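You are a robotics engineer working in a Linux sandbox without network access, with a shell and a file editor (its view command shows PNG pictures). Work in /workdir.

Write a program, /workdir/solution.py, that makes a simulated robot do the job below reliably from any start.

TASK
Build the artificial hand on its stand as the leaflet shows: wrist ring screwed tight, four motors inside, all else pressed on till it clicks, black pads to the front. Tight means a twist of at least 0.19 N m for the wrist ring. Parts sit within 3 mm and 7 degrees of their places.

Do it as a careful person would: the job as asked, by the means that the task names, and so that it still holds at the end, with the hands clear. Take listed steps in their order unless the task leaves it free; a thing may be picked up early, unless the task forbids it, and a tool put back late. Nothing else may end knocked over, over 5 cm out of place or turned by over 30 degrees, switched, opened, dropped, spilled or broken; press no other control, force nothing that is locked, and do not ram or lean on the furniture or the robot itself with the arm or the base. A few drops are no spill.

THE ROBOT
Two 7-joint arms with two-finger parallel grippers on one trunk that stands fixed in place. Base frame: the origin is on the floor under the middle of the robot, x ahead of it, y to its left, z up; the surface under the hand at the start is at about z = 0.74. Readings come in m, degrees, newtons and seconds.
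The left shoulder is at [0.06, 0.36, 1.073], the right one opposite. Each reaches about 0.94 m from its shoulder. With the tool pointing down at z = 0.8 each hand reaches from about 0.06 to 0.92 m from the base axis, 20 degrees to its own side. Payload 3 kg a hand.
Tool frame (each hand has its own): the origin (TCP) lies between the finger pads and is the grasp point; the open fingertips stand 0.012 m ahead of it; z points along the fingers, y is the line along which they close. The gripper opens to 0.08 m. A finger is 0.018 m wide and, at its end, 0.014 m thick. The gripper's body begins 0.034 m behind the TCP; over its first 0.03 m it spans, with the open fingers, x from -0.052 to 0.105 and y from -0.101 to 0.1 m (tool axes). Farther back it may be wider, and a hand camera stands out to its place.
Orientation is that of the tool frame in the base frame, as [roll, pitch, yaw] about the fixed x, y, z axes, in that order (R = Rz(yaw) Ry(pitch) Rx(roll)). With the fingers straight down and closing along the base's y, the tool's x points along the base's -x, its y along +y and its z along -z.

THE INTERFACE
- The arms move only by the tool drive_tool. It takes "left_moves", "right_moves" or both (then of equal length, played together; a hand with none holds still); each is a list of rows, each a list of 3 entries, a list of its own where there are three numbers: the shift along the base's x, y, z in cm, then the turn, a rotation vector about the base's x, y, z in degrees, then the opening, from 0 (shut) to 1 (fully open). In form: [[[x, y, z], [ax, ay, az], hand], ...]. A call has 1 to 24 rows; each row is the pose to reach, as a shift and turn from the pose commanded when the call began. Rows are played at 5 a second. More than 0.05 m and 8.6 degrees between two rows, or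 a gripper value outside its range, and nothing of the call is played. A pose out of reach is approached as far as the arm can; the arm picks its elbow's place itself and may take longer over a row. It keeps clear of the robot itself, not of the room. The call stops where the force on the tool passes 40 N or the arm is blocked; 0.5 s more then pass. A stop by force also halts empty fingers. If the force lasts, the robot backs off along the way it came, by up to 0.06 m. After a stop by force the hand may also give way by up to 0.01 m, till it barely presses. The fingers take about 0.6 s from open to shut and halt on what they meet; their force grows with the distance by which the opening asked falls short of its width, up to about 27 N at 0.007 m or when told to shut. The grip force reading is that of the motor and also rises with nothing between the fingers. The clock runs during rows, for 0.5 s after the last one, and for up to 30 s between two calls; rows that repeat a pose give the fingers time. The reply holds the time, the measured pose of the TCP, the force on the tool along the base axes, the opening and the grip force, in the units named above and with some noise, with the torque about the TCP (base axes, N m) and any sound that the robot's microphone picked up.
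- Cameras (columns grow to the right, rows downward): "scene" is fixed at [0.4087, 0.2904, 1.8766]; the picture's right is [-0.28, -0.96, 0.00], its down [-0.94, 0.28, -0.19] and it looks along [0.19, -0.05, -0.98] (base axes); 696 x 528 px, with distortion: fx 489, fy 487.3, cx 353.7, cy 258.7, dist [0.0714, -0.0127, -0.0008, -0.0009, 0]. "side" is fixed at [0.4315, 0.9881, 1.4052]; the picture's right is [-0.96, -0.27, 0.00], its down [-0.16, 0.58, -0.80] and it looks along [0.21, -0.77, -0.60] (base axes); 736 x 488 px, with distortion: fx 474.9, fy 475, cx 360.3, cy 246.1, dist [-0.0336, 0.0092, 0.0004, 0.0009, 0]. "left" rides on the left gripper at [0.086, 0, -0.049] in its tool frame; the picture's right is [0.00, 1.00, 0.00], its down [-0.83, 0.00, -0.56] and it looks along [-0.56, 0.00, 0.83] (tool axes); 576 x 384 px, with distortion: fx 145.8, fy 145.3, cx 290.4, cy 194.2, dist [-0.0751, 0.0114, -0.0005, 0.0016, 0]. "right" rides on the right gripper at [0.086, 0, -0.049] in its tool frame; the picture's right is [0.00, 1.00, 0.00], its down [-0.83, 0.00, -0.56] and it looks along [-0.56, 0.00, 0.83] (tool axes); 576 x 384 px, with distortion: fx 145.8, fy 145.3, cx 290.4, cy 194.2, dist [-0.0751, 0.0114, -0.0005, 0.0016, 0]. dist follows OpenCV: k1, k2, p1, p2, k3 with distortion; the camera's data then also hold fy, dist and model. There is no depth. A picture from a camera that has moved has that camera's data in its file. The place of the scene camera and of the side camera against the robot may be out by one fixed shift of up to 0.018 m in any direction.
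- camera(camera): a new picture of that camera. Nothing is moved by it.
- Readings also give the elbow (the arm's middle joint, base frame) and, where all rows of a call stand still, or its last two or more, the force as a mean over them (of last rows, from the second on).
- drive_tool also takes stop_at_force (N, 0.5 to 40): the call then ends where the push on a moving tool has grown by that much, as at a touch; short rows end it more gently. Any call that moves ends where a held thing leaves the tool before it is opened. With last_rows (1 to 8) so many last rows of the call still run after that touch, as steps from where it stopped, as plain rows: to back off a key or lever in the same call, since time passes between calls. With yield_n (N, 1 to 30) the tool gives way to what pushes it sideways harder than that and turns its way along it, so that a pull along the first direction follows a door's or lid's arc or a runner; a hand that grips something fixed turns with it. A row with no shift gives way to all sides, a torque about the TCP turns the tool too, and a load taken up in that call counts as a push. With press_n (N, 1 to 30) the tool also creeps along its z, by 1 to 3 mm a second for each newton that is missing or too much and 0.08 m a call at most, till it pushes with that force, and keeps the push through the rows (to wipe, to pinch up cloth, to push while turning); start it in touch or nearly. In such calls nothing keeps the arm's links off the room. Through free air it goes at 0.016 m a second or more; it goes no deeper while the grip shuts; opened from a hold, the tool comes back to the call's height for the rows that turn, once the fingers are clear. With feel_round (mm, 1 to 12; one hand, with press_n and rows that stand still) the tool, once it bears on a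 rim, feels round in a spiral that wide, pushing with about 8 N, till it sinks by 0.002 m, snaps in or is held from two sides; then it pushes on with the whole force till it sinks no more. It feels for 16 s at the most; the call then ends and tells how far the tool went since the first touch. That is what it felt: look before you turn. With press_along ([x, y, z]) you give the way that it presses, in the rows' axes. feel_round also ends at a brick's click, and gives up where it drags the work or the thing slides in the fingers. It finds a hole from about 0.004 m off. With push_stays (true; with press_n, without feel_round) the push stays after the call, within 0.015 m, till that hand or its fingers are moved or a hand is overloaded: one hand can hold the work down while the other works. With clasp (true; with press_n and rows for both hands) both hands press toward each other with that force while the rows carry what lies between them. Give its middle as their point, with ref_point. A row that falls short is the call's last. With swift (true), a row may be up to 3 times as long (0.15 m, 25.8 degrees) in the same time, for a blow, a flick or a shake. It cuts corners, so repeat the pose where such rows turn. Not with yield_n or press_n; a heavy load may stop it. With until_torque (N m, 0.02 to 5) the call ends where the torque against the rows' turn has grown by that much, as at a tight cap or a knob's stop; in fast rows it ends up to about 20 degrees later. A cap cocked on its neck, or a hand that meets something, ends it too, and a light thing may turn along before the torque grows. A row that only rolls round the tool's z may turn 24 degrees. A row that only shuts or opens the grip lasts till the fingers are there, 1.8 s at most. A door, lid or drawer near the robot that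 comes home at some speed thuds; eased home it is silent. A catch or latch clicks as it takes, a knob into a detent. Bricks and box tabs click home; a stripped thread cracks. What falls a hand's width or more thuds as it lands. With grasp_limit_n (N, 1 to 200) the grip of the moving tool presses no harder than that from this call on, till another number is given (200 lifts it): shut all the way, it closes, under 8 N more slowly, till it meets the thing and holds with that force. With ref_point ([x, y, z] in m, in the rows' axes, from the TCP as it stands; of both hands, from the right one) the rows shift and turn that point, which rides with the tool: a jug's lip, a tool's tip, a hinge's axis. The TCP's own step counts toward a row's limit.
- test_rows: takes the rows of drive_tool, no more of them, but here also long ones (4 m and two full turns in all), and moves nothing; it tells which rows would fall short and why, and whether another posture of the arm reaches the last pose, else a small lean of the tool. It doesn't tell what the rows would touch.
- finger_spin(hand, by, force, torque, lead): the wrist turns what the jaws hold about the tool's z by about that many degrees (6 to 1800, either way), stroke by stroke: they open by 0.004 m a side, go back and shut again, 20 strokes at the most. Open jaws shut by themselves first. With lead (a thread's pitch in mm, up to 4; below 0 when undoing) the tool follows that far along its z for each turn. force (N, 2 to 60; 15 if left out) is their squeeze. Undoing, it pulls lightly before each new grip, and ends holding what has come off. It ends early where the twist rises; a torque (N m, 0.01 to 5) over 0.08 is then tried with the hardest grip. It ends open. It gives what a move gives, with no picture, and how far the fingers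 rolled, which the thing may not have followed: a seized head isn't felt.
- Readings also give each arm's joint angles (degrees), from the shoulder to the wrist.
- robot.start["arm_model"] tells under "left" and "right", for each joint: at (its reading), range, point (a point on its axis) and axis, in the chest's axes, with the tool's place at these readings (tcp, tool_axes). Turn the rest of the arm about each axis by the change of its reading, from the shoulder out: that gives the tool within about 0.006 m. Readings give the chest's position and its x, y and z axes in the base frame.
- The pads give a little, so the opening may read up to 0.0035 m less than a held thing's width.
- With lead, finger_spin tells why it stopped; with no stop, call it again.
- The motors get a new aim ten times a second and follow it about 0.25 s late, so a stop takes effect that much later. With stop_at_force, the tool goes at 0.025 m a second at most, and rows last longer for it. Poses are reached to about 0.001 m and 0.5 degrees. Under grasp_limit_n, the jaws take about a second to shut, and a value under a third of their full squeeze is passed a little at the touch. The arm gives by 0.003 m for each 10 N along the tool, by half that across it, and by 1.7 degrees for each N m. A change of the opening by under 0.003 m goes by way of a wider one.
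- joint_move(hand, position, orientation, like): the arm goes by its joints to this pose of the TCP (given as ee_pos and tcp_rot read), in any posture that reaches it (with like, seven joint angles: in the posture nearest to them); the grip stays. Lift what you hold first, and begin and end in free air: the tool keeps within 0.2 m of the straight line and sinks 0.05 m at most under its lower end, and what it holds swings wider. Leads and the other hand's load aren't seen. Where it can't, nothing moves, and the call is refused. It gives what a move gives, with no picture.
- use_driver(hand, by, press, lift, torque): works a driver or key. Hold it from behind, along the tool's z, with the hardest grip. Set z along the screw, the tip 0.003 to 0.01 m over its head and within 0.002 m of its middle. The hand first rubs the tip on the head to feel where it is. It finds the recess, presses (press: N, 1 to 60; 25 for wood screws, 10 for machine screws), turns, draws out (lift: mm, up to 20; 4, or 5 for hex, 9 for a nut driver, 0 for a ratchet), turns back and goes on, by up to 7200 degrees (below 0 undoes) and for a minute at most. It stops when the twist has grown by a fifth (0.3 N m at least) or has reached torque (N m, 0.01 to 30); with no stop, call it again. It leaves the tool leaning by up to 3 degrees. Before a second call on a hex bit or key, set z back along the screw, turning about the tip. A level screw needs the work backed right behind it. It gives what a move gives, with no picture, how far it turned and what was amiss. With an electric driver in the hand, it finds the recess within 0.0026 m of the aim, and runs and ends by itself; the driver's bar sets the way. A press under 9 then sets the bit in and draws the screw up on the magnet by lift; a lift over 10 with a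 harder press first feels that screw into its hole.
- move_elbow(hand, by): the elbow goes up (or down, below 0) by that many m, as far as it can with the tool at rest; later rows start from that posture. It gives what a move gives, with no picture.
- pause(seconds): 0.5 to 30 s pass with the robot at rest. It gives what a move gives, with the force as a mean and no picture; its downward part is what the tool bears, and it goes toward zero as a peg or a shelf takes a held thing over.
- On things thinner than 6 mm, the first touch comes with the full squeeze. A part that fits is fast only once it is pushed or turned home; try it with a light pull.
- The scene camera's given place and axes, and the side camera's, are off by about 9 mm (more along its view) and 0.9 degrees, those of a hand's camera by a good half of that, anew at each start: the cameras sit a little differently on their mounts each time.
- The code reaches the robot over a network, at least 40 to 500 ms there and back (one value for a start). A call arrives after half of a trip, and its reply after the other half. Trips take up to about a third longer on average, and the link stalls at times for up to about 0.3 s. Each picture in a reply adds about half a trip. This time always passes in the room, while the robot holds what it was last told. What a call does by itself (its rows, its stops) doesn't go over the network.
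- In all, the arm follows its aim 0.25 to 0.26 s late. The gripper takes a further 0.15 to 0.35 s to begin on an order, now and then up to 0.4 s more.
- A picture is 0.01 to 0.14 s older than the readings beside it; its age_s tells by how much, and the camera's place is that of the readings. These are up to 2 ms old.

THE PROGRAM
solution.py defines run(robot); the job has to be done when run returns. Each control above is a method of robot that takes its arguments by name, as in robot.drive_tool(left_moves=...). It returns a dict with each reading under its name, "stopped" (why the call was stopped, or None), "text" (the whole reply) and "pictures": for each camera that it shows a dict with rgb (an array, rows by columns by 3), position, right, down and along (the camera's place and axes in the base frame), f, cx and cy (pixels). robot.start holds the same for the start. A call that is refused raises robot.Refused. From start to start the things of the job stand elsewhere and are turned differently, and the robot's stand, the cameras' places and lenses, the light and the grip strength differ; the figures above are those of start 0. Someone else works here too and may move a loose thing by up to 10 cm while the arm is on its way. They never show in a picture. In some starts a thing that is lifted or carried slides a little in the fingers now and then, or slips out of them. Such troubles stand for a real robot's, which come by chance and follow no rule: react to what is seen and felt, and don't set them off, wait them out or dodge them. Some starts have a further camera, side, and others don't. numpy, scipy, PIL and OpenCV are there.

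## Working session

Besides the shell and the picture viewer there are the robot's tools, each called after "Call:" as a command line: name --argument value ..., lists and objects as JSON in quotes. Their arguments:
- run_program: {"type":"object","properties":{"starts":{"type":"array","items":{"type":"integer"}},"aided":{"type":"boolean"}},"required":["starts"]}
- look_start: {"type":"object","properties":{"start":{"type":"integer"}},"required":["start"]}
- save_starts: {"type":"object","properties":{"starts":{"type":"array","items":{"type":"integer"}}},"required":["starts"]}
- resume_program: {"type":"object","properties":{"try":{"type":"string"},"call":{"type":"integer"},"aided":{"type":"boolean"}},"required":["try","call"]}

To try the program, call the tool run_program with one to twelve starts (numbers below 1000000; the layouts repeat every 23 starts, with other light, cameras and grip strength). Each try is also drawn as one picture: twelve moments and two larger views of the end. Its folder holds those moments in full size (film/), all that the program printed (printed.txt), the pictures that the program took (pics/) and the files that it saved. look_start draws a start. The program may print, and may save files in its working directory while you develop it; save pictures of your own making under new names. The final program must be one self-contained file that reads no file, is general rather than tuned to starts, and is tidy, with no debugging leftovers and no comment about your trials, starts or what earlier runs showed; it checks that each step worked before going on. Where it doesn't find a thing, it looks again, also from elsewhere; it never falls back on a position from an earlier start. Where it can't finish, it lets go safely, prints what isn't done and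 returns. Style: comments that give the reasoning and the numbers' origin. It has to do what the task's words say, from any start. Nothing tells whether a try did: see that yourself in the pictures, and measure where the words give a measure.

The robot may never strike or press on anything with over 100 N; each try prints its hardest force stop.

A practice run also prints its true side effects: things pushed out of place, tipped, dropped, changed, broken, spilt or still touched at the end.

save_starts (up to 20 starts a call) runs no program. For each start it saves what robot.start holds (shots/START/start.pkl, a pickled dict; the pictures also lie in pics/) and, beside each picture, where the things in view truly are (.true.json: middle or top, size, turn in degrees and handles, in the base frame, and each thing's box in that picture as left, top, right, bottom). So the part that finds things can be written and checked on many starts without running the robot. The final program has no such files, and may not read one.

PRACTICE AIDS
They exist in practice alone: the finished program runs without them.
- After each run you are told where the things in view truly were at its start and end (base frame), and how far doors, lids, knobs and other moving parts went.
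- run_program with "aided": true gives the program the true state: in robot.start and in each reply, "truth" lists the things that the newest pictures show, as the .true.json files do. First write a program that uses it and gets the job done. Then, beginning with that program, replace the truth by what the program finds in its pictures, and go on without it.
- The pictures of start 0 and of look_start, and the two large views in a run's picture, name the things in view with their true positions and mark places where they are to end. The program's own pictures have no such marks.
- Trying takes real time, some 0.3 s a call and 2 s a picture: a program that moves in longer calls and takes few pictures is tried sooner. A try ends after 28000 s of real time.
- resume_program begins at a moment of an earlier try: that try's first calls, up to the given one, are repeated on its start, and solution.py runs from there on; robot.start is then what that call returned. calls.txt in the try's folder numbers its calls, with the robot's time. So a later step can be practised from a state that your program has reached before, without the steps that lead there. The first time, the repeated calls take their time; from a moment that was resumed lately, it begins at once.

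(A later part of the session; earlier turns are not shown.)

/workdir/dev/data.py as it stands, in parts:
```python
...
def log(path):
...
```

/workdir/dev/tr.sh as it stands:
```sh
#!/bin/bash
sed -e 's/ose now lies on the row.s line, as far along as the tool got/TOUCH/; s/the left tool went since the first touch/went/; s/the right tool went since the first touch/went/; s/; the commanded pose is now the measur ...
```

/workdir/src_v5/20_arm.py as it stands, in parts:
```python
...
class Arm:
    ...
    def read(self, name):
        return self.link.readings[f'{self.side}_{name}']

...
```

```bash
cd /workdir/src; sed -n 1,466p 60_planning.py
```

```text
# ------------------------------------------------------------------------------------------
# Planning. Everything is treated as solid down to the table, so that where the hand fits, it
# can also come and go straight from above.
# ------------------------------------------------------------------------------------------

# Margins in mm round the fingers and round the rest of the hand, and what it costs to have no more.
GRADES = ((1, 1, 5), (2, 2, 2), (4, 4, 0.7), (4, 12, 0))
FULL_STRETCH = 0.716
STEEPEST = 61  # the tool's lean, beyond which the wrist comes near the table
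HEADROOM = 15 * MM  # over what the hand passes; a part may slide down a little on the way
BACK = shift(0, 0, -0.045)  # along the tool's axis, far enough to get the fingers out from under a part's overhang
NEIGHBOURHOOD = 0.16  # the gripper's body is 0.2 m wide; a part farther off than this isn't in its way
NO_WAY_ON = 40  # the cost of setting a part down where its next move can't start from
# Where no square grip is to be had, the hand comes askew, and the closing fingers turn and tip the part into line.
SKEWS = list(itertools.product((0, -15, 15, -30, 30, -40, 40), (0, -8, 8, -14, 14, -24, 24, -36, 36)))[1:]
FINGERTIP_TURNS = np.array([tool_pose((0, 0, 0), heading, tilt) @ about('z', roll) for heading in range(0, 360, 20)
                            for tilt in (0, 20, 32, 45, 55, -25, -45, -58) for roll in ((0, -13, 13) if tilt else (0,))])


def askew(tools, turn, tip):
    """Tool poses turned about the vertical and tipped about their own x, both through the TCP."""
    return frame((about('z', turn) @ tools @ about('x', tip))[..., :3, :3], tools[..., :3, 3])


class Room:
    """The heights of all that the hand must keep clear of."""

    def __init__(self, floor, things):
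        self.maps = {0: height_map(floor, things)}

    def widened(self, margin):
        """The map with everything wider by `margin` mm; squares and crosses by turns come close to a disc."""
        known = max(key for key in self.maps if key <= margin)
        heights = self.maps[known]
        for step in range(known, margin):
            heights = cv2.dilate(heights, cv2.getStructuringElement((cv2.MORPH_RECT, cv2.MORPH_CROSS)[step % 2], (3, 3)))
        self.maps[margin] = heights
        return heights

    def coarse(self):
        """Maps in cells of 8 mm with everything wider by 60 mm, and by 92 mm."""
        return [cv2.dilate(self.widened(12)[::8, ::8].copy(), cv2.getStructuringElement(cv2.MORPH_ELLIPSE, (size, size)))
                for size in (13, 21)]

    def lift(self, tools, points, margin):
        """By how much each tool pose is too low for points that ride with it."""
        points = carry(tools.astype(np.float32), points.astype(np.float32))
        return (look_up(self.widened(margin), points) - points[..., 2]).max(-1)

    def shortfall(self, tools):
        """By how much each tool pose must be raised for the open hand to hover there."""
        return np.maximum(self.lift(tools, np.vstack([BODY, finger_points(WIDEST)]), 12) + HEADROOM, 0)

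    def bumps(self, thing, poses):
        """Whether a part would run into something in other poses. What it seems to touch already doesn't count."""
        lifts = self.lift(np.concatenate([thing.pose[None], poses]), thing.kind.skin[0], 1)
        return lifts[1:] > max(lifts[0], 0) + 2 * MM

    def forearm_lift(self, arm, joints):
        """By how much the forearm and the wrist, 60 mm in radius, are too low: as they are, and if the elbow drifts aside."""
        _, points, axes = arm.chain(joints)
        spine = points[:, 3, None] + np.linspace(0.3, 1, 7)[:, None] * (points[:, 5] - points[:, 3])[:, None]
        spine = np.concatenate([spine, points[:, 6, None], points[:, 5, None] + [[-0.04], [0.04]] * axes[:, 5, None]], 1)
        return [(look_up(chart, spine) + 0.06 - spine[..., 2]).max(1) for chart in self.coarse]

    def rate(self, tools, widths, spans):
        """The cost of gripping or letting go at each tool pose (endless: no room), and how wide to open."""
        costs, openings, alive = np.full(len(tools), np.inf), np.zeros(len(tools)), np.arange(len(tools))
        for fingers, body, cost in GRADES:
            # Fingers that lean sideways need more room to come down past the part.
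            opening = np.minimum(spans + 2 * (fingers + 2) * MM + 0.05 * np.abs(tools[:, 2, 1]), WIDEST)
            for gap in (opening, widths):
                alive = alive[self.lift(tools[alive], finger_points(gap[alive]), fingers) < -2 * MM]
            alive = alive[self.lift(tools[alive], BODY, body) < -(2 + body / 2) * MM]
            costs[alive], openings[alive] = cost, opening[alive]
        return costs, openings

    def admits(self, tools, openings):
        """Whether the open hand can come straight down to each tool pose."""
        return np.maximum(self.lift(tools, finger_points(openings), 2), self.lift(tools, BODY, 2)) < 0

    def reach_costs(self, arm, tools, rise=0.045):
        """The cost for an arm to work at each tool pose; it must also be able to rise from there."""
        costs = np.full(len(tools), np.inf)
        stretch = np.maximum(arm.stretch(tools), arm.stretch(raised(tools, rise)) - 1 * MM)
        near = np.flatnonzero(stretch < FULL_STRETCH)
        if len(near):
            joints, reached = arm.solve(tools[near])
            lift, lift_aside = self.forearm_lift(arm, joints)
            reached &= lift < 0
            roll = (joints[:, 6] - arm.limits[6].mean()) / np.ptp(arm.limits[6]) * 2
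            cost = (np.maximum(stretch[near] - 0.69, 0) / 0.02) ** 2 + 0.3 * roll ** 2 + 2 * roll ** 12
            cost += 2 * (joints[:, 1] < np.radians(8))  # with the upper arm upright, the shoulder may flip over
            cost += np.clip(lift_aside / 0.015, 0, 3)
            costs[near[reached]] = cost[reached]
        return costs

    def route(self, arm, goal, opening, load=None, drop=0):
        """Tool poses that lead straight up, and those that lead on over everything to a goal.

        On the second leg the fingers go to `opening`; at its end the arm must be able to sink by `drop`.
        `load` are points of the part in the hand. It is carried low and over the table, so that it comes
        to no harm if it slips out.
        """
        start, turn, routes = arm.pose, arm.turn_to(goal), []
        points = np.vstack([BODY, *finger_points(np.linspace(arm.width, opening, 3))] if load is None
                           else [BODY, finger_points(arm.width), load])
        # The way bows towards the robot, round what is tall or far. A leaning tool may have to be
        # righted on the way, to keep the wrist from flipping.
        for bow, erect in itertools.product((0, 0.07, 0.14, 0.21), {False, max(lean_of(start), lean_of(goal)) > 15}):
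            count = len(blend(start, goal, turn, count=int((distance(start, goal) + 2.5 * bow) / 0.035) + 1, erect=erect))
            fine = np.concatenate([start[None], blend(start, goal, turn, count=4 * count, erect=erect)])
            nearest_x = min(start[0, 3], goal[0, 3], 0.55 if load is None else 0.58)
            fine[:, 0, 3] = np.maximum(fine[:, 0, 3] - bow * np.sin(np.linspace(0, np.pi, len(fine))), nearest_x)
            if load is not None:
                fine[:, 2, 3] = min(start[2, 3], goal[2, 3])
            elif distance(start, goal) > 0.06:  # over any loose part, also one that was moved unseen
                fine[:, 2, 3] = np.maximum(fine[:, 2, 3], TABLE + 0.095)
            needed = fine[:, 2, 3] + np.maximum(self.lift(fine, points, 12) + HEADROOM, 0)
            rows, heights = fine[::4], ndimage.maximum_filter1d(needed, 7)[::4]
            heights[[0, -1]] = np.maximum(heights[[0, -1]], [start[2, 3], goal[2, 3]])
            apart = np.abs(np.arange(count + 1) - np.arange(count + 1)[:, None])
            for _ in range(2):
                heights = np.minimum(np.maximum.accumulate(heights), np.maximum.accumulate(heights[::-1])[::-1])
                rows[:, 2, 3] = heights = (heights - 0.025 * apart).max(1)
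                joints, misses = arm.track(np.concatenate([rows, [raised(goal, -drop)]]))
                lifts = self.forearm_lift(arm, joints)[0]
                heights = heights + np.maximum(lifts[:-1], 0)
                if lifts[:-1].max() < 0:
                    break
            flips = flipped(joints).any() and not flipped(arm.joints)
            if misses[2:].max() < 10 * MM and max(lifts[2:]) < 20 * MM:
                routes.append((count + 200 * rows[:, 2, 3].max() + 100 * flips, rows))
                if not flips and rows[:, 2, 3].max() < max(start[2, 3], goal[2, 3]) + 0.06:
                    break
        if not routes:
            raise Trouble(f'the {arm.side} arm has no way there')
        rows = min(routes, key=lambda route: route[0])[1]
        # The arm lags behind its aim and would cut the corners, so it is given a row's rest at both.
        up = [blend(start, rows[0], step=0.025), rows[:1]] if distance(start, rows[0]) > 4 * MM else [rows[:0]]
        down = [rows[-1:], blend(rows[-1], goal, step=0.025)] if distance(rows[-1], goal) > 1 * MM else []
        return np.concatenate(up), np.concatenate([rows[1:]] + down)


class Underpass(Room):
    """The room with the built hand as a ceiling, under which the fingers can reach in from the side."""

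    def __init__(self, floor, things):
        over = [thing for thing in things if thing.built and thing.kind.name != 'wrist ring']
        super().__init__(floor, [thing for thing in things if thing not in over])
        self.ceiling = cv2.erode(height_map(FLAT + 1, over, -1), cv2.getStructuringElement(cv2.MORPH_ELLIPSE, (9, 9)))

    def fits_under(self, tools, opening):
        """Whether the hand stays 4 mm clear of the ceiling at each tool pose."""
        points = carry(tools.astype(np.float32), np.vstack([BODY_SKIN, finger_points(opening)]).astype(np.float32))
        return (points[..., 2] < look_up(self.ceiling, points) - 4 * MM).all(-1)


@functools.cache
def landings(kind):
    """The poses in which a part may be set down, the best first.

    With each come the turns that it needs from there to stand, and the cost of each grip on the bare
    table. Where the hand can't tip it all the way, it is let go leaning, and drops onto its foot.
    """
    leans, grips, bare = np.array([12, -12, 24, -24]), kind.grips, Room(FLAT, [])
    poses = np.concatenate([kind.rests, about('x', leans) @ kind.rests[0], about('y', leans) @ kind.rests[0]])
    poses[:, 2, 3] -= carry(poses, kind.shape.corners)[..., 2].min(1)
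    turns = np.r_[0, np.full(len(kind.rests) - 1, 9), np.tile(np.abs(leans) / 30, 2)]
    tools = raised(poses, TABLE)[:, None] @ grips.poses
    costs = np.where(lean_of(tools) < STEEPEST, (lean_of(tools) / 35) ** 2, np.inf)
    for row, poses_of_tool in zip(costs, tools):
        near = np.isfinite(row)
        row[near] += bare.rate(poses_of_tool[near], grips.widths[near], grips.spans[near])[0]
    linked = np.isfinite(costs[:, None] + costs).any(-1)
    for _ in kind.rests:
        turns = np.minimum(turns, np.where(linked, turns + 1, 9).min(1))
    return [(poses[k], turns[k], costs[k]) for k in np.argsort(turns, kind='stable')]


class Move:
    """A part's way from where it is to a goal, in one hand."""

    def __init__(self, thing, arm, grip, twin, goal, openings, cost):
        self.thing, self.arm, self.grip, self.twin, self.goal, self.cost = thing, arm, grip, twin, goal, cost
        self.pick_opening, self.put_opening = openings
        grips = thing.kind.grips
        self.width, self.span = grips.widths[grip], grips.spans[grip]
        self.gripped = self.held = inverse(grips.poses[grip])  # the part in the tool frame, at first and now
        self.skew = (0, 0)
        # A ring that has dropped over the post may have caught the thread, and must not be pulled at.
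        self.threaded = thing.kind.name == 'wrist ring' and thing.upright and goal[2, 3] > TABLE + 0.03 and distance(thing.pose, goal) < 0.017

    @property
    def pick(self):
        return askew(self.thing.pose @ self.twin @ self.thing.kind.grips.poses[self.grip], *self.skew)

    @property
    def put(self):
        return self.goal @ inverse(self.held)


class Shove:
    """A push with the fingertips, from one tool pose to another: against a part's side, or `rolling` it by its top.

    `out` is the level way from these poses to where the hand can come down and rise.
    """

    def __init__(self, thing, arm, start, end, cost, opening=0, out=np.zeros(3), rolling=False):
        self.thing, self.arm, self.start, self.end, self.cost = thing, arm, start, end, cost
        self.opening, self.out, self.rolling = opening, out, rolling


def cheapest(moves, limit=np.inf):
    return min((move for move in moves if move and move.cost < limit), key=lambda move: move.cost, default=None)


class Planner:
    def __init__(self, scene, arms):
        self.scene, self.arms = scene, arms
        self.working = None  # the arm that is out over the table
        self.shunned = []  # spots where setting a part down went wrong
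        self.failures = []  # arms and tool poses with which something went wrong in this step

    def room(self, *left_out):
        return Room(self.scene.floor, [thing for thing in self.scene.things if thing not in left_out])

    def airspace(self):
        """The room for passing over the table, where what is only suspected counts too."""
        return Room(self.scene.floor, self.scene.things + self.scene.suspected)

    def work_costs(self, room, tools, rise=0.045):
        """For each arm, the cost of working at tool poses. What is like a failed attempt comes last."""
        costs = np.array([room.reach_costs(arm, tools, rise) + (lean_of(tools) / 35) ** 2 for arm in self.arms])
        alike = np.zeros(costs.shape)
        for arm, tool in self.failures * bool(len(tools)):
            alike[self.arms.index(arm)] += (distance(tools, tool) < 0.03) & (angle_between(tools, tool) < 25)
        return costs + 4 * alike ** 2

    def rate(self, room, kind, poses, wanted=True, steepest=STEEPEST, skew=(0, 0), rise=0.045):
        """Costs by arm, pose of the part and grip, and the openings that go with them."""
        tools, slant = askew(poses[:, None] @ kind.grips.poses, *skew), np.radians(np.hypot(*skew))
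        spans = kind.grips.spans / np.cos(slant) + 0.02 * np.tan(slant)  # what is between the fingers is 20 mm deep
        near = np.any([arm.stretch(tools) < FULL_STRETCH for arm in self.arms], 0)
        tried = np.nonzero((lean_of(tools) < steepest) & near & wanted)
        space, openings = np.full(near.shape, np.inf), np.zeros(near.shape)
        space[tried], openings[tried] = room.rate(tools[tried], kind.grips.widths[tried[1]], spans[tried[1]])
        free, costs = np.isfinite(space), np.full((len(self.arms),) + near.shape, np.inf)
        costs[:, free] = space[free] + self.work_costs(room, tools[free], rise)
        return costs, openings

    def picks(self, thing, room, wanted=True, skew=(0, 0)):
        """Costs of picking a thing up. Where the fingers can't come down past it, they must slide in from behind."""
        poses, grips, itself = thing.pose @ thing.kind.twins, thing.kind.grips.poses, Room(FLAT, [thing])
        costs, openings = self.rate(room, thing.kind, poses, wanted, skew=skew)
        twin, grip = np.nonzero(np.isfinite(costs).any(0))
        tools = askew(poses[twin] @ grips[grip], *skew)
        clash = ~itself.admits(tools, openings[twin, grip])
        if not any(skew):
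            costs[:, twin[clash], grip[clash]] += 3
            clash[clash] = ~self.way_behind(thing, room, tools[clash], openings[twin, grip][clash])
        else:  # the part needs room to swing, and the higher finger must not slip over its top
            clash |= room.bumps(thing, shift(0, 0, 8 * MM) @ tools @ inverse(grips[grip]))
            clash |= tools[:, 2, 3] + thing.kind.grips.widths[grip] / 2 * np.abs(tools[:, 2, 1]) > thing.top - 4 * MM
        costs[:, twin[clash], grip[clash]] = np.inf
        return costs, openings

    def way_behind(self, thing, room, tools, openings):
        """Whether the hand can come down behind each tool pose and slide in from there."""
        free = [room.admits(tools @ shift(*share * BACK[:3, 3]), openings) for share in (0.33, 0.67, 1)]
        return np.all(free, 0) & Room(FLAT, [thing]).admits(tools @ BACK, openings)

    def entry(self, thing, tool, opening):
        """The tool pose, in the frame of a gripping one, that the open hand comes straight down to, and rises from."""
        tools, openings = tool[None], np.array([opening])
        if Room(FLAT, [thing]).admits(tools, openings) or not self.way_behind(thing, self.room(thing), tools, openings):
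            return np.eye(4)
        return BACK

    def fits(self, kind, place, room):
        """Costs of putting a part into its place, over those next to it.

        The ring is spun about the tool's axis; for the others, 30 degrees of lean still press well.
        """
        rise = max(room.lift(place[None], kind.shape.corners, 12)[0] + HEADROOM, 0.045)
        costs, openings = self.rate(room, kind, place @ kind.twins, steepest=1 if kind.name == 'wrist ring' else 31, rise=rise)
        twin, grip = np.nonzero(np.isfinite(costs).any(0) & kind.latches)
        tools = place @ kind.twins[twin] @ kind.grips.poses[grip]
        # The part may sit 3 mm deeper between the fingers than planned, and they must not land before it clicks.
        lifts = [room.lift(tools, finger_points(gap), 1) for gap in (openings[twin, grip], kind.grips.widths[grip])]
        costs[:, twin, grip] += np.maximum(*lifts) > -5 * MM
        return costs, openings

    def join(self, thing, picks, puts, goals):
        """The cheapest move out of ways to pick a thing up and ways to put it down; None if there is none."""
        change = np.array([0.5 * (arm is not self.working) for arm in self.arms])
        totals = picks[0].min(1) + puts[0].min(1) + thing.kind.grips.costs + change[:, None]
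        arm, grip = np.unravel_index(totals.argmin(), totals.shape)
        if np.isinf(totals[arm, grip]):
            return None
        twin, goal = picks[0][arm, :, grip].argmin(), puts[0][arm, :, grip].argmin()
        return Move(thing, self.arms[arm], grip, thing.kind.twins[twin], goals[goal],
                    (picks[1][twin, grip], puts[1][goal, grip]), totals[arm, grip])

    def direct(self, thing, place):
        room = self.room(thing)
        fits = self.fits(thing.kind, place, room)
        return self.join(thing, self.picks(thing, room, np.isfinite(fits[0]).any((0, 1))), fits, place @ thing.kind.twins)

    def spots(self, thing, room, place, avoided):
        """Free places for a part, well inside the table and clear of the growing hand; the handiest first."""
        cells = grid(10 * CELL, TABLE).reshape(-1, 3)
        space = look_up(room_around(room.widened(0)[::2, ::2] < TABLE + MM), cells) - thing.shape.radius / 1.3
        to_place = np.linalg.norm((cells - place[:3, 3])[:, :2], axis=1)
        costs = to_place + 0.3 * np.linalg.norm((cells - thing.middle)[:, :2], axis=1) + 4 * np.maximum(0.05 - space, 0)
        costs[(space < 0.012) | (to_place < 0.13) | (look_up(room_around(self.scene.top), cells) < 0.05)] = np.inf
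        costs[np.min([arm.stretch(frame(DOWN[:3, :3], cells)) for arm in self.arms], 0) > FULL_STRETCH] = np.inf
        for spot in self.shunned:
            costs += 0.3 * (np.linalg.norm((cells - spot)[:, :2], axis=1) < 0.06)
        for point in avoided:
            costs[np.linalg.norm((cells - point)[:, :2], axis=1) < NEIGHBOURHOOD] = np.inf
        while np.isfinite(costs.min()):
            spot = cells[costs.argmin()]
            costs[np.linalg.norm(cells - spot, axis=1) < 0.035] = np.inf
            yield spot

    def staging(self, thing, place, later, avoided=(), picks=None):
        """A move that sets a part down where it can go to its place from, or can at least be stood up.

        `later` are the things that will be in the way when its turn comes, `avoided` points to keep away from.
        """
        kind, room, then = thing.kind, self.room(thing), Room(self.scene.floor, later)
        picks = picks or self.picks(thing, room)
        fits, best = self.fits(kind, place, then)[0].min(1), None
        for rest, turns, rest_costs in landings(kind):
            # Of the grips that suit both the part as it is and this way of resting, the best few for each arm.
            costs = picks[0].min(1) + kind.grips.costs + rest_costs
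            wanted = (np.isfinite(costs) & (costs <= np.sort(costs)[:, 11:12])).any(0)
            if turns < 1:
                settled, ways_on = kind.rests[0], fits
            else:
                settled, ways_on = rest, np.min([[costs + 5 * fewer] for _, fewer, costs in landings(kind) if fewer < turns], 0)
            good = 0
            for spot in itertools.islice(self.spots(thing, room, place, avoided), 40 * wanted.any()):
                turned = shift(*spot) @ ANY_TURN
                puts = self.rate(room, kind, turned @ rest, wanted)
                if np.isinf(picks[0].min(1) + puts[0].min(1)).all():
                    continue
                onward = self.rate(then, kind, turned @ settled, np.isfinite(ways_on).any(0))[0]
                onward = np.minimum((onward + (ways_on + kind.grips.costs)[:, None]).min((0, 2)), NO_WAY_ON)
                if kind.twins is ANY_TURN and turns < 1:
                    onward[:] = onward.min()
                move = self.join(thing, picks, (puts[0] + onward[:, None] + 5 * turns, puts[1]), turned @ rest)
                best = move if best is None or move.cost < best.cost - 0.3 else best
                good += move.cost < NO_WAY_ON
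                if good == 4:
                    break
            if best and (good or turns < 1):
                break
        return best

    def skewed_staging(self, thing, place, later, avoided=()):
        """The same with the hand askew, by as little as leaves it a fair margin. Tipping a part is riskier than turning it."""
        room, moves = self.room(thing), []
        for turn, tip in SKEWS:
            picks = self.picks(thing, room, skew=(turn, tip))
            moves.append(((picks[0].min(1) + thing.kind.grips.costs).min() + np.hypot(turn / 3, tip) / 6, picks, (turn, tip)))
        for cost, picks, skew in sorted(moves, key=lambda move: move[0]):
            move = self.staging(thing, place, later, avoided, picks) if np.isfinite(cost) else None
            if move:
                move.skew = skew
                return move
        return None

    def roll(self, thing):
        """For a part that no grip suits as it lies: the fingertips bear on its top and draw it over towards its foot."""
        if max(landings(thing.kind), key=lambda landing: (landing[0] @ thing.kind.twins)[:, 2, :3].dot(thing.pose[2, :3]).max())[1] < 9:
            return None
        room, corners = self.room(thing), carry(thing.pose, thing.shape.corners)
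        way = unit(np.cross(thing.pose[:3, 0], [0, 0, 1]))
        way *= -np.sign(way @ thing.pose[:3, 2])
        starts = frame(FINGERTIP_TURNS[:, :3, :3], corners[corners[:, 2] > thing.top - 1.5 * MM].mean(0))
        tips = carry(FINGERTIP_TURNS, finger_points(0))
        starts[:, :3, 3] -= [points[points[:, 2] < points[:, 2].min() + MM].mean(0) for points in tips]
        ends = shift(*0.7 * (thing.top - thing.foot) * way) @ starts  # far enough to turn it by 40 degrees
        costs = np.maximum(*(self.work_costs(room, tools) + room.rate(raised(tools, -3 * MM), *np.zeros((2, len(tools))))[0]
                             for tools in (starts, ends)))
        arm, k = np.unravel_index(costs.argmin(), costs.shape)
        return cheapest([Shove(thing, self.arms[arm], starts[k], ends[k], costs[arm, k], rolling=True)])

    def shove(self, thing, place):
        """For a part that can't be gripped: a push towards a free spot, or to where it can be; None if there is none.

        Under the built hand only one finger of the open hand reaches it, with the camera passing beside the palm.
        """
        room, itself, under = self.room(thing), Room(FLAT, [thing]), Underpass(self.scene.floor, self.scene.others(thing))
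        spot, inside = next(self.spots(thing, room, place, ()), place[:3, 3]), room_around(self.scene.top)
        length, options = np.clip(thing.shape.radius, 0.03, 0.045), []
        for way in about('z', np.arange(0, 360, 20))[:, :3, 0]:
            stages = frame(place=np.linspace(0.2, 1, 5)[:, None] * length * way) @ thing.pose
            moved = Thing(thing.kind, stages[-1])
            if under.bumps(thing, stages).any() or look_up(inside, moved.middle) < 0.05:
                continue
            prospect = min(self.picks(moved, room)[0].min(), 15) - 4 * way @ unit(spot - thing.middle)
            for opening, side in ((0, 0), (WIDEST, 1), (WIDEST, -1)):
                paths, overlaps = self.strokes(thing, under, itself, length * way, opening, side)
                costs = np.maximum(self.work_costs(room, paths[:, 0]), self.work_costs(room, paths[:, -1]))
                costs += 0.02 / overlaps + prospect + abs(side)
                options += [(costs[arm, k], self.arms[arm], paths[k], opening) for arm, k in np.argwhere(np.isfinite(costs))]
        for cost, arm, path, opening in sorted(options, key=lambda option: option[0]):
            hand = np.vstack([BODY, finger_points(opening)])
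            for out in np.arange(0, 0.1, 0.012)[:, None] * unit(-path[0, :3, 2] * [1, 1, 0]):
                tools = shift(*out) @ path
                if max(under.lift(tools, hand, 2).max(), itself.lift(tools[0], hand, 1)) > 0 or not under.fits_under(tools, opening).all():
                    break
                if room.admits(raised(tools, -2 * MM), opening).all() and room.lift(tools, BODY, 4).max() < 0:
                    if np.isfinite(room.reach_costs(arm, tools[[0, -1]])).all():
                        return Shove(thing, arm, path[0], path[-1], cost, opening, out)
                    break
        return None

    def strokes(self, thing, under, itself, stroke, opening, side):
        """Paths of the tool on which the fingertip on one `side`, or both, push a part; and how far down its side they reach.

        The fingertip starts 8 mm behind the part, as low as it may go all the way.
        """
        way, fingers, turns = unit(stroke), finger_points(opening), FINGERTIP_TURNS
        turns = turns[np.any([arm.stretch(shift(*thing.middle) @ turns) < FULL_STRETCH + 0.04 for arm in self.arms], 0)]
        tips = carry(turns, fingers[(fingers[:, 2] > -9 * MM) & (side * fingers[:, 1] >= 0)])
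        lowest = tips[..., 2] < tips[..., 2].min(1, keepdims=True) + 8 * MM
        centres = (tips * lowest[..., None]).sum(1) / lowest.sum(1, keepdims=True)
        rear = ((carry(thing.pose, thing.shape.corners) - thing.middle) @ way).min() - 8 * MM
        places = thing.middle - centres + way * (rear - ((tips - centres[:, None]) @ way).max(1, keepdims=True))
        paths = frame(place=np.linspace(0, 1, 6)[:, None] * (stroke + 8 * MM * way)) @ frame(turns[:, :3, :3], places)[:, None]
        lifts = np.max([under.lift(paths, fingers, 2).max(1) + 3 * MM, under.lift(paths, BODY, 4).max(1) + 5 * MM,
                        itself.lift(paths[:, 0], fingers, 2), itself.lift(paths, BODY, 2).max(1)], 0)
        paths[..., 2, 3] += lifts[:, None]
        overlaps = thing.top - paths[:, 0, 2, 3] - tips[..., 2].min(1)
        good = overlaps > 5 * MM
        good[good] = under.fits_under(paths[good], opening).all(1)
        return paths[good], overlaps[good]

    def viewpoints(self, point, count, back, height):
        """Arms and tool poses from which the hand cameras see a point from different sides.

        The camera is `back` from it and `height` above it, or as near to that as the room and the arms allow.
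        """
        room, views, camera = self.airspace(), [], np.array([0.086, 0, -0.049])
        headings, tilts, farther = np.array(list(itertools.product(range(0, 360, 20), (0, 20, 35), (0, 0.03, 0.06, 0.12)))).T
        tools = np.array([tool_pose(point + [0, 0, height], heading, tilt) for heading, tilt in zip(headings, tilts)])
        tools[:, :3, 3] -= tools[:, :3, :3] @ camera + (back + farther)[:, None] * about('z', headings)[:, :3, 0]
        tools[:, 2, 3] += room.shortfall(tools)
        probes = point + 0.02 * about('z', np.arange(0, 360, 45))[:, :3, 0]
        eyes, built = carry(tools, camera[None])[:, 0], [thing for thing in self.scene.things if thing.built]
        hidden = [np.any([thing.hides(eye, probes) for thing in built + [Thing(OPEN_HAND, tool)]], 0).mean()
                  for eye, tool in zip(eyes, tools)]
        costs = 50 * np.linalg.norm(eyes - point, axis=1) + 8 * np.array(hidden)
        costs = np.array([costs + room.reach_costs(arm, tools) + (arm is not self.working) for arm in self.arms])
        for _ in range(count):
            arm, k = np.unravel_index(costs.argmin(), costs.shape)
            if np.isfinite(costs[arm, k]):
                views.append((self.arms[arm] is not self.working, self.arms[arm].solve(tools[k:k + 1])[0][0, 6], self.arms[arm], tools[k]))
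                costs += 8 * np.maximum(1 - np.abs(wrap(headings - headings[k])) * count / 360, 0)
                costs[:, headings == headings[k]] = np.inf
        return [view[2:] for view in sorted(views, key=lambda view: view[:2])]
```

```bash
cd /workdir/dev; export OMP_NUM_THREADS=1; cat > e.py <<'E'
from run import *
L=log('/workdir/runs/039_start63')
for i in range(326,345):
    n,k,r=L[i]
    tr=[t for t in r.get('truth',[]) if 'knuckle' in t['name']]
    print(i,n,r.get('time'),r.get('left_ee_pos'),r.get('left_width'),r.get('left_ft_force'),r.get('heard'),r.get('stopped'),[(t.get('middle') or t.get('centre'),t.get('turn')) for t in tr])
E
python e.py; cat /workdir/runs/039_start63/printed.txt | tail -20 | cut -c1-200
```

```text
326 drive_tool 843.4 [0.6509, 0.1487, 0.7842] 0.0326 [-0.1, -0.2, 0.4] None None [([0.653, 0.149, 0.785], None)]
327 camera None None None None None None [([0.653, 0.149, 0.785], None)]
328 drive_tool 849.2 [0.809, 0.1585, 0.9112] 0.0198 [1.3, 0.1, 0.6] None None [([0.808, 0.16, 0.891], None)]
329 drive_tool 850.2 [0.809, 0.1585, 0.9112] 0.0198 [1.2, -0.2, -0.3] None None [([0.808, 0.16, 0.891], None)]
330 drive_tool 851.6 [0.8085, 0.1581, 0.954] 0.0198 [-1.0, 0.1, -0.3] None None [([0.807, 0.16, 0.934], None)]
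331 drive_tool 856.8 [0.6908, 0.1491, 0.8789] 0.0797 [0.9, -0.1, -0.2] thud, thud None [([-0.164, 0.687, 0.018], None)]
332 camera None None None None None None [([-0.164, 0.687, 0.018], None)]
333 drive_tool 861.7 [0.7003, 0.1582, 0.8412] 0.0797 [0.2, 0.0, -0.2] None None [([-0.164, 0.687, 0.018], None)]
334 camera None None None None None None [([-0.164, 0.687, 0.018], None)]
335 drive_tool 866.6 [0.6827, 0.1626, 0.841] 0.0797 [1.1, 0.3, 0.0] None None [([-0.164, 0.687, 0.018], None)]
336 camera None None None None None None [([-0.164, 0.687, 0.018], None)]
337 drive_tool 871.1 [0.678, 0.141, 0.8411] 0.0797 [0.2, -0.4, 0.5] None None [([-0.164, 0.687, 0.018], None)]
338 camera None None None None None None [([-0.164, 0.687, 0.018], None)]
339 drive_tool 879.3 [0.7622, 0.1719, 0.9455] 0.0797 [0.1, -0.6, 0.0] None None [([-0.164, 0.687, 0.018], None)]
340 drive_tool 882.5 [0.8315, 0.1987, 0.9361] 0.0797 [0.5, -0.5, 0.1] None None [([-0.164, 0.687, 0.018], None)]
341 camera None None None None None None [([-0.164, 0.687, 0.018], None)]
342 drive_tool 886.4 [0.7843, 0.1809, 0.9665] 0.0797 [-0.4, 0.5, 0.3] None None [([-0.164, 0.687, 0.018], None)]
343 camera None None None None None None [([-0.164, 0.687, 0.018], None)]
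344 drive_tool 889.2 [0.7803, 0.1703, 0.9921] 0.0797 [-0.3, -1.3, -1.2] None None [([-0.164, 0.687, 0.018], None)]
wrist ring: the palm slipped out
palm: the palm slipped out
motor: the motor slipped out
knuckle bar: the knuckle bar slipped out
knuckle bar: the knuckle bar is not where it was
knuckle bar: the knuckle bar is not where it was
knuckle bar: none is to be found
knuckle bar: none is to be found
knuckle bar: none is to be found
knuckle bar: none is to be found
knuckle bar: none is to be found
knuckle bar: none is to be found
knuckle bar: none is to be found
knuckle bar: none is to be found
knuckle bar: none is to be found
Giving up: Trouble('the knuckle bar could not be fitted')
Not done: knuckle bar, battery, thumb link, thumb tip, finger link, finger link, finger link, finger link, fingertip, fingertip, fingertip, fingertip
real s 1230 cpu 277 robot s 1604.9 calls 665 MB 454
```

```bash
cd /workdir/dev; ./tr.sh 039_start64 | cut -c1-210 | grep -n -B22 -A45 "did not go home" | head -120
```

```text
428- 755 1626.0 MOVE l fingertip [0.705 0.01 0.762] z0 pick -109/13 o20 put -89/13 o16 tcp[ 2. -4. 37.] w19 c8.6 -> [0.76 0.12 0.935]
429- 756 1634.3 parked right [ 8. 45. 23. 90. 1. 36. -57.] [-14. 12. -1. 103. -5. 85. -14.]
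430- 759 1641.0 confirm moved [ 0.6 0.2 0. -0. 0. 0.4] E [-0.2 -0.7 -0.2] yaw 0.1 tilt 0.0/0
431- 761 1645.2 {'sf': 4} pos [701.7 8. 777.3] F [-0.5, -0.6, -0.2] w 39.9 
432- 764 1647.9 held moved [-0.2 -0.4 -0.6 -0. -0. 0. ] E [-0.5 -0.8 1.4] yaw -0.9 tilt 0.2/11 | plan E [-0.2 -1.1 2. ] yaw -1.0 tilt 0.2/11
433- 764 1647.9 picked w 17.5
434- 766 1655.5 {'sf': 4} pos [756. 118.4 993.7] F [0.2, 0.0, 0.2] w 17.5 
435- 767 1655.5 held moved [-0. 0.1 0.1 -0. 0. -0. ] E [ 0.1 -1.1 1.5] yaw -0.1 tilt 0.1/11 | plan E [-0.1 -1.1 1.4] yaw -0.1 tilt 0.1/11
436- 768 1657.0 {'sf': 3} pos [756.1 117.3 987.5] F [0.3, 0.2, -0.6] w 17.5 
437- 769 1658.1 {'sf': 3} pos [756.1 117.2 986.5] F [-0.1, 0.3, 1.6] w 17.5 TOUCH 
438- 769 1658.1 touch - home [ 0.1 -0.5 13.7] home [756. 117.7 972.8]
439- 770 1663.9 {'press_n': 5, 'feel_round': 4} pos [758.8 118. 976.9] F [0.7, -0.7, 1.3] [0.22, -0.66, 3.84] w 17.4 d from two sides [('went', [0.0027, 0.0003, -0.0094])]
440- 771 1665.3 {'press_n': 10} pos [758.8 117.7 976.6] F [-3.0, 0.9, 8.9] [-2.44, 0.48, 7.68] w 17.4 
441- 772 1666.8 {'press_n': 16} pos [758.9 117.1 976.2] F [-5.3, 2.2, 15.5] [-4.79, 1.84, 14.53] w 17.4 
442- 773 1668.2 {'press_n': 22} pos [758.8 116.7 976. ] F [-6.5, 1.5, 21.1] [-6.33, 1.54, 20.11] w 17.4 
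443- 776 1673.8 {'sf': 4} pos [756.6 117.6 994.7] F [0.5, 0.5, 0.8] w 17.4 
444- 777 1673.8 held moved [ 0.3 -0.5 3.6 0. -0.1 -0. ] E [-0.9 -1.2 5.1] yaw 0.3 tilt 0.1/10 | plan E [-0.4 -0.9 1.5] yaw 0.3 tilt 0.1/10
445- 778 1675.7 {'sf': 3} pos [755.5 117.5 986.8] F [0.1, 0.3, -0.1] w 17.4 TOUCH 
446- 779 1676.8 {'sf': 3} pos [755.6 117.5 986.7] F [-0.2, 0.1, 0.9] w 17.4 TOUCH 
447- 779 1676.8 touch - home [-0.9 -0.4 17.5] home [756.5 117.9 969.2]
448- 780 1684.9 {'press_n': 5, 'feel_round': 4} pos [757.9 116.4 976.6] F [-1.3, 0.1, 0.7] [0.44, 0.43, 4.03] w 17.4 d from two sides [('went', [0.0023, -0.001, -0.0097])]
449- 782 1687.6 {'press_n': 5} pos [757.9 117.2 976.6] F [2.7, -0.8, 5.0] [2.9, -1.33, 3.97] w 17.4 
450: 783 1688.6 !! press_on the fingertip did not go home
451- 785 1694.0 held moved [-0.1 1. -5.9 -0.1 0.1 0. ] E [-1. -0.8 -0.7] yaw 0.1 tilt 0.3/8 | plan E [-1.8 -0.2 5.2] yaw 0.1 tilt 0.3/8
452- 787 1697.2 {'sf': 2} pos [667.1 229. 781.4] F [0.4, -0.4, -0.3] w 17.4 TOUCH 
453- 790 1700.5 let go E [-0. -3. -0.2] yaw 1.0 tilt 0.0/0
454- 790 1700.5 MOVE l fingertip [0.67 0.23 0.762] z0 pick 45/10 o20 put 90/10 o16 tcp[ 0. -2. 25.] w19 c3.9 -> [0.76 0.12 0.935]
455- 793 1707.6 confirm moved [-1.4 -2.2 -0. 0. 0. -1.1] E [-0.5 -0.4 -0.2] yaw -0.1 tilt 0.0/0
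456- 795 1711.2 {'sf': 4} pos [670.1 231.2 766.2] F [0.2, 0.6, 0.2] w 39.2 
457- 798 1713.7 held moved [-0.1 0.1 0.2 0.2 0.1 -0. ] E [ 0.1 -0.4 -0.3] yaw 0.7 tilt 0.1/0 | plan E [-0. -0.5 -0.5] yaw 0.7 tilt 0.2/0
458- 798 1713.7 picked w 18.5
459- 800 1720.3 {'sf': 4} pos [758.1 120.3 982.5] F [-0.4, -0.2, -0.4] w 18.5 
460- 801 1720.3 held moved [ 0.2 -0. -0.3 -0.1 -0.1 -0. ] E [-0.5 -0.3 0.1] yaw 0.2 tilt 0.5/0 | plan E [-0.5 -0.1 0.4] yaw 0.2 tilt 0.4/0
461- 802 1721.8 {'sf': 3} pos [758. 120. 974.4] F [0.4, 0.4, 0.2] w 18.5 
462- 803 1723.5 {'sf': 3} pos [756.8 119.6 961.8] F [1.1, 0.0, 0.0] w 18.4 TOUCH snap
463- 803 1723.5 touch - home [-0.7 -0.1 0.8] home [757.5 119.7 961. ]
464- 804 1724.8 {} pos [756.9 119.2 961.8] F [-0.3, 0.1, -0.8] [-0.14, 0.73, -0.01] w 35.6 pop
465- 805 1726.0 let go E [ 0. 0.1 -0.4] yaw -0.0 tilt 0.0/0
466- 805 1726.0 !! press_on the fingertip has come loose again
467- 805 1726.0 STAGE l fingertip [0.757 0.12 0.957] z0 pick -92/31 o20 put -62/31 o20 tcp[-6. -4. 35.] w19 c8.2 -> [0.833 0.232 0.74 ]
468- 809 1735.1 confirm moved [-0.5 0.4 0. -0. 0. 3. ] E [ 0.4 0.5 -0.4] yaw 3.0 tilt 0.0/0
469- 811 1738.5 {'sf': 4} pos [757.8 125.7 969. ] F [-0.4, -0.2, 0.8] w 39.6 
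470- 812 1739.7 {} pos [757.6 125.7 968.9] F [-2.1, -0.2, 0.0] [-0.59, 0.24, -0.23] w 18.5 snap
471- 813 1741.7 {} pos [757.2 125.8 995.1] F [0.0, 0.3, 0.3] w 18.5 pop
472- 814 1741.7 held moved [ 0.3 -0.3 2. -0.1 0. -0. ] E [0. 0.3 1. ] yaw 2.2 tilt 0.3/3 | plan E [ 0.2 0.6 -1.1] yaw 2.2 tilt 0.2/3
473- 814 1741.7 picked w 18.5
474- 816 1746.2 held moved [ 0. -0. -0.1 0. -0. 0. ] E [0.2 0.2 0.8] yaw 1.8 tilt 0.2/3 | plan E [0.3 0.2 0.9] yaw 1.8 tilt 0.3/3
475- 818 1749.3 {'sf': 2} pos [826.6 234.8 773.7] F [0.4, -0.1, 0.1] w 18.5 TOUCH 
476- 821 1752.6 let go E [-0. -0. -0.2] yaw 2.0 tilt 0.0/0
477- 821 1752.6 MOVE l fingertip [0.83 0.23 0.762] z0 pick -62/22 o20 put -92/22 o16 tcp[-3. -4. 33.] w19 c4.2 -> [0.76 0.12 0.935]
478- 824 1755.5 confirm moved [-0.2 0.5 0. 0. 0. -0.9] E [ 0.3 0.5 -0.2] yaw 1.1 tilt 0.0/0
479- 826 1759.2 {'sf': 4} pos [828.3 232.4 773.6] F [-0.8, 0.7, 0.2] w 39.3 
480- 829 1762.4 held moved [-0.1 0.2 0.8 -0.1 -0. 0. ] E [-0.1 -0.4 0.2] yaw 0.1 tilt 0.1/1 | plan E [-0.3 -0.6 -0.6] yaw 0.1 tilt 0.1/1
481- 829 1762.4 picked w 18.8
482- 831 1768.6 {'sf': 4} pos [755.7 123.8 988.4] F [0.1, 0.2, -1.2] w 18.4 
483- 832 1768.6 held moved [ 0.2 -0. -0.5 0. 0. 0. ] E [ 0.6 0.1 -0.1] yaw 0.1 tilt 0.2/1 | plan E [0.6 0.2 0.4] yaw 0.1 tilt 0.2/1
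484- 833 1770.1 {'sf': 3} pos [755.5 122.4 981.3] F [-0.2, 0.8, -0.8] w 18.4 
485- 834 1771.3 {'sf': 3} pos [755.9 121.8 978.4] F [0.7, 0.8, -0.1] w 18.4 TOUCH 
486- 834 1771.3 touch - home [-0.2 -1. 10.3] home [756.1 122.8 968.1]
487- 835 1774.6 {'press_n': 5, 'feel_round': 4} pos [756.2 123.1 968.8] F [-0.1, 0.3, 0.5] [0.04, 0.82, 2.59] w 18.4 d from two sides snap [('went', [0.0003, 0.0011, -0.0092])]
488- 837 1777.0 let go E [ 0. 0.1 -1.4] yaw -0.0 tilt 0.0/0
489- 837 1777.0 STAGE r fingertip [ 0.864 -0.145 0.762] z0 pick 20/22 o20 put 13/22 o20 tcp[ 0. -2. 25.] w19 c5.6 -> [ 0.689 -0.007 0.74 ]
490- 839 1784.6 . joint {'hand': 'left'} pos [ 580.7 519.4 1060. ] F [0.9, -0.2, 0.1] w 35.4 
491- 839 1784.6 parked left [ 11. 30. 6. 92. 19. 45. -88.] [-15. 12. 0. 102. -5. 85. -14.]
492- 841 1789.5 confirm moved [ 2.1 0.3 -0. -0. 0. -0.7] E [ 0.9 0.6 -0.2] yaw -0.2 tilt 0.0/0
493- 843 1793.2 {'sf': 4} pos [ 865.6 -143.7 764.6] F [0.2, 0.1, -0.7] w 39.6 
494- 846 1795.7 held moved [-0. 0.6 -0.1 0. 0. -0. ] E [ 1.3 0.8 -0.9] yaw -0.1 tilt 0.5/0 | plan E [ 1.6 0.2 -0.8] yaw -0.1 tilt 0.4/0
495- 846 1795.7 picked w 18.6
```

```bash
cd /workdir/dev; export OMP_NUM_THREADS=1; ./tr.sh 039_start59 | cut -c1-210 | grep -n -B14 -A6 "no way to grip" | head -40; cat > e.py <<'E'
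import glob,re
for p in sorted(glob.glob('/workdir/runs/0[23]*/trace.txt')):
    t=open(p).read(); pr=open(p.replace('trace','printed')).read()
    if 'Every part' in pr: print(p.split('/')[3], len(re.findall('snap',t)), len(re.findall(r'\bpop\b',t)),end=' | ')
E
python e.py; cat /workdir/src/20_arm.py | sed -n 1,60p
```

```text
272- 484 1016.3 confirm moved [ 0.3 0. 0.8 0. 0.2 -0. ] E [ 0.8 -0.9 -0.2] yaw 0.2 tilt 90.0/90
273- 486 1019.1 {'sf': 4} pos [759.9 194.8 764.3] F [0.2, -0.6, 0.1] w 24.2 
274- 489 1021.5 held moved [ 0.5 0.6 -0.1 0.1 -0.1 -0. ] E [1.3 0.2 0.1] yaw -0.1 tilt 90.2/90 | plan E [ 1.2 -0.2 -0.4] yaw 0.0 tilt 90.1/90
275- 489 1021.5 picked w 16.8
276- 491 1025.3 DROP finger link at [0.738 0.195 0.84 ] [([0.823, 0.149, 0.75], 53.0, 90)]
277- 491 1025.3 !! travel the finger link slipped out
278- 491 1025.3 !! set_down the finger link slipped out
279- 496 1038.0 parked left [ -7. 59. 41. 55. -33. 97. -175.] [-26. 12. 12. 102. -7. 86. -12.]
280- 502 1050.5 search found [('finger link', [0.824, 0.149, 0.75], '')] missing
281- 502 1050.5 STAGE SHOVE l finger link [0.824 0.149 0.75 ] z90 tool -113/32 [0.798 0.194 0.762] -> [0.817 0.161 0.762] o0 out [0. 0. 0.] c23.0
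282- 505 1065.7 {'sf': 3} pos [799.4 194.2 763.2] F [1.1, -0.1, 0.1] w 0.0 
283- 506 1068.3 {'sf': 4} pos [817.7 160.9 763.9] F [0.6, 0.3, 0.3] w 0.0 
284- 517 1085.4 parked left [11. 39. 5. 94. 3. 12. -9.] [-10. 12. -6. 102. -4. 85. -15.]
285- 519 1090.4 search found [('finger link', [0.837, 0.134, 0.75], '')] missing
286: 519 1090.4 !! next_move no way to grip it was found
287- 522 1103.9 parked right [ 9. 61. 24. 56. 13. 49. -70.] [-12. 12. -3. 102. -4. 85. -15.]
288- 528 1116.1 search found [('finger link', [0.837, 0.134, 0.75], '')] missing
289: 528 1116.1 !! next_move no way to grip it was found
290- 530 1128.9 . joint {'hand': 'left'} pos [ 580.1 520.4 1060.5] F [-0.1, 0.4, -0.5] w 79.9 
291- 530 1128.9 parked left [ 42. 64. -40. 52. 0. 66. 84.] [-15. 12. -0. 102. -5. 85. -14.]
292- 538 1146.7 . joint {'hand': 'left'} pos [ 580.3 520.3 1060. ] F [-0.7, 0.4, 0.6] w 79.9 
293- 538 1146.7 parked left [ 41. 64. -37. 52. -3. 66. 85.] [-15. 12. 0. 102. -5. 85. -14.]
294- 540 1151.7 search found [('finger link', [0.837, 0.134, 0.75], '')] missing
295: 540 1151.7 !! next_move no way to grip it was found
296- 543 1166.1 parked right [ 9. 61. 24. 57. 13. 48. -70.] [-12. 12. -3. 102. -4. 85. -14.]
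297- 549 1177.9 search found [('finger link', [0.837, 0.134, 0.75], '')] missing
298: 549 1177.9 !! next_move no way to grip it was found
299- 558 1206.1 . joint {'hand': 'left'} pos [ 579.9 520. 1059.5] F [-0.2, 0.1, -0.9] w 79.9 
300- 558 1206.1 parked left [ 44. 66. -43. 52. 4. 66. 83.] [-15. 12. 0. 103. -5. 85. -14.]
301- 560 1211.9 search found [('finger link', [0.837, 0.134, 0.75], '')] missing
302: 560 1211.9 !! next_move no way to grip it was found
303- 563 1226.2 parked right [ 8. 61. 25. 56. 12. 48. -69.] [-13. 12. -2. 102. -5. 86. -14.]
304- 569 1237.6 search found [('finger link', [0.837, 0.134, 0.75], '')] missing
305: 569 1237.6 !! next_move no way to grip it was found
306- 578 1266.2 . joint {'hand': 'left'} pos [ 579.4 520.3 1060.2] F [-0.5, 0.7, -0.5] w 79.9 
307- 578 1266.2 parked left [ 44. 66. -43. 52. 4. 66. 83.] [-15. 12. -0. 102. -5. 85. -14.]
308- 580 1272.0 search found [('finger link', [0.837, 0.134, 0.75], '')] missing
309: 580 1272.0 !! next_move no way to grip it was found
310- 583 1285.8 parked right [ 8. 61. 25. 57. 12. 48. -69.] [-12. 11. -4. 104. -4. 85. -14.]
311- 589 1297.7 search found [('finger link', [0.837, 0.134, 0.75], '')] missing
031_start62 13 0 | 031_start65 13 0 | 031_start67 13 1 | 031_start68 13 0 | 031_start72 13 0 | 032_start25 13 0 | 032_start42 13 0 | 032_start43 13 0 | 032_start44 13 0 | 032_start45 13 0 | 032_start47 13 0 | 033_start49 13 0 | 039_start55 13 0 | 039_start56 13 0 | 039_start64 15 2 | # ------------------------------------------------------------------------------------------
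# The arms
# ------------------------------------------------------------------------------------------

WIDEST = 0.08  # opening of the gripper


class Trouble(Exception):
    """A step didn't go as meant. The job looks again and tries once more."""


class Link:
    """Passes calls to the robot, and keeps the newest readings and all that was heard."""

    def __init__(self, robot):
        self.robot = robot
        self.readings = robot.start
        self.sounds = []

    def call(self, name, **arguments):
        try:
            reply = getattr(self.robot, name)(**arguments)
        except self.robot.Refused as refusal:
            raise Trouble(f'{name} was refused: {refusal}')
        if 'left_ee_pos' in reply:
            self.readings = reply
        self.sounds += [sound for sound in ('snap', 'pop') if sound in (reply.get('heard') or '')]
        return reply


def flipped(joints):
    """Whether the forearm has rolled over, with the hand bent the other way; then the wrist's joints soon run out."""
    return np.abs(joints[..., 4]) > np.radians(np.where(joints[..., 5] < 0, 90, 125))


class Arm:
    """One arm: its readings, its kinematics and its moves."""

    def __init__(self, link, side):
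        self.link, self.side = link, side
        start = link.robot.start
        model = start['arm_model'][side]
        chest = frame(square_up(np.array(start['chest axes']).T), start['chest position'])
        self.zero = np.radians(model['at'])
        self.limits = np.radians(model['range'])
        self.points = carry(chest, np.array(model['point']))
        self.axes = unit(np.array(model['axis']) @ chest[:3, :3].T)
        self.tool = chest @ frame(square_up(np.array(model['tool_axes']).T), model['tcp'])
        self.shoulder = self.points[0]
        self.opening = WIDEST  # what the fingers were last told

    def read(self, name):
        return self.link.readings[f'{self.side}_{name}']

    @property
    def pose(self):
        return frame(Rotation.from_euler('xyz', self.read('tcp_rot'), degrees=True).as_matrix(), self.read('ee_pos'))

    @property
    def joints(self):
```

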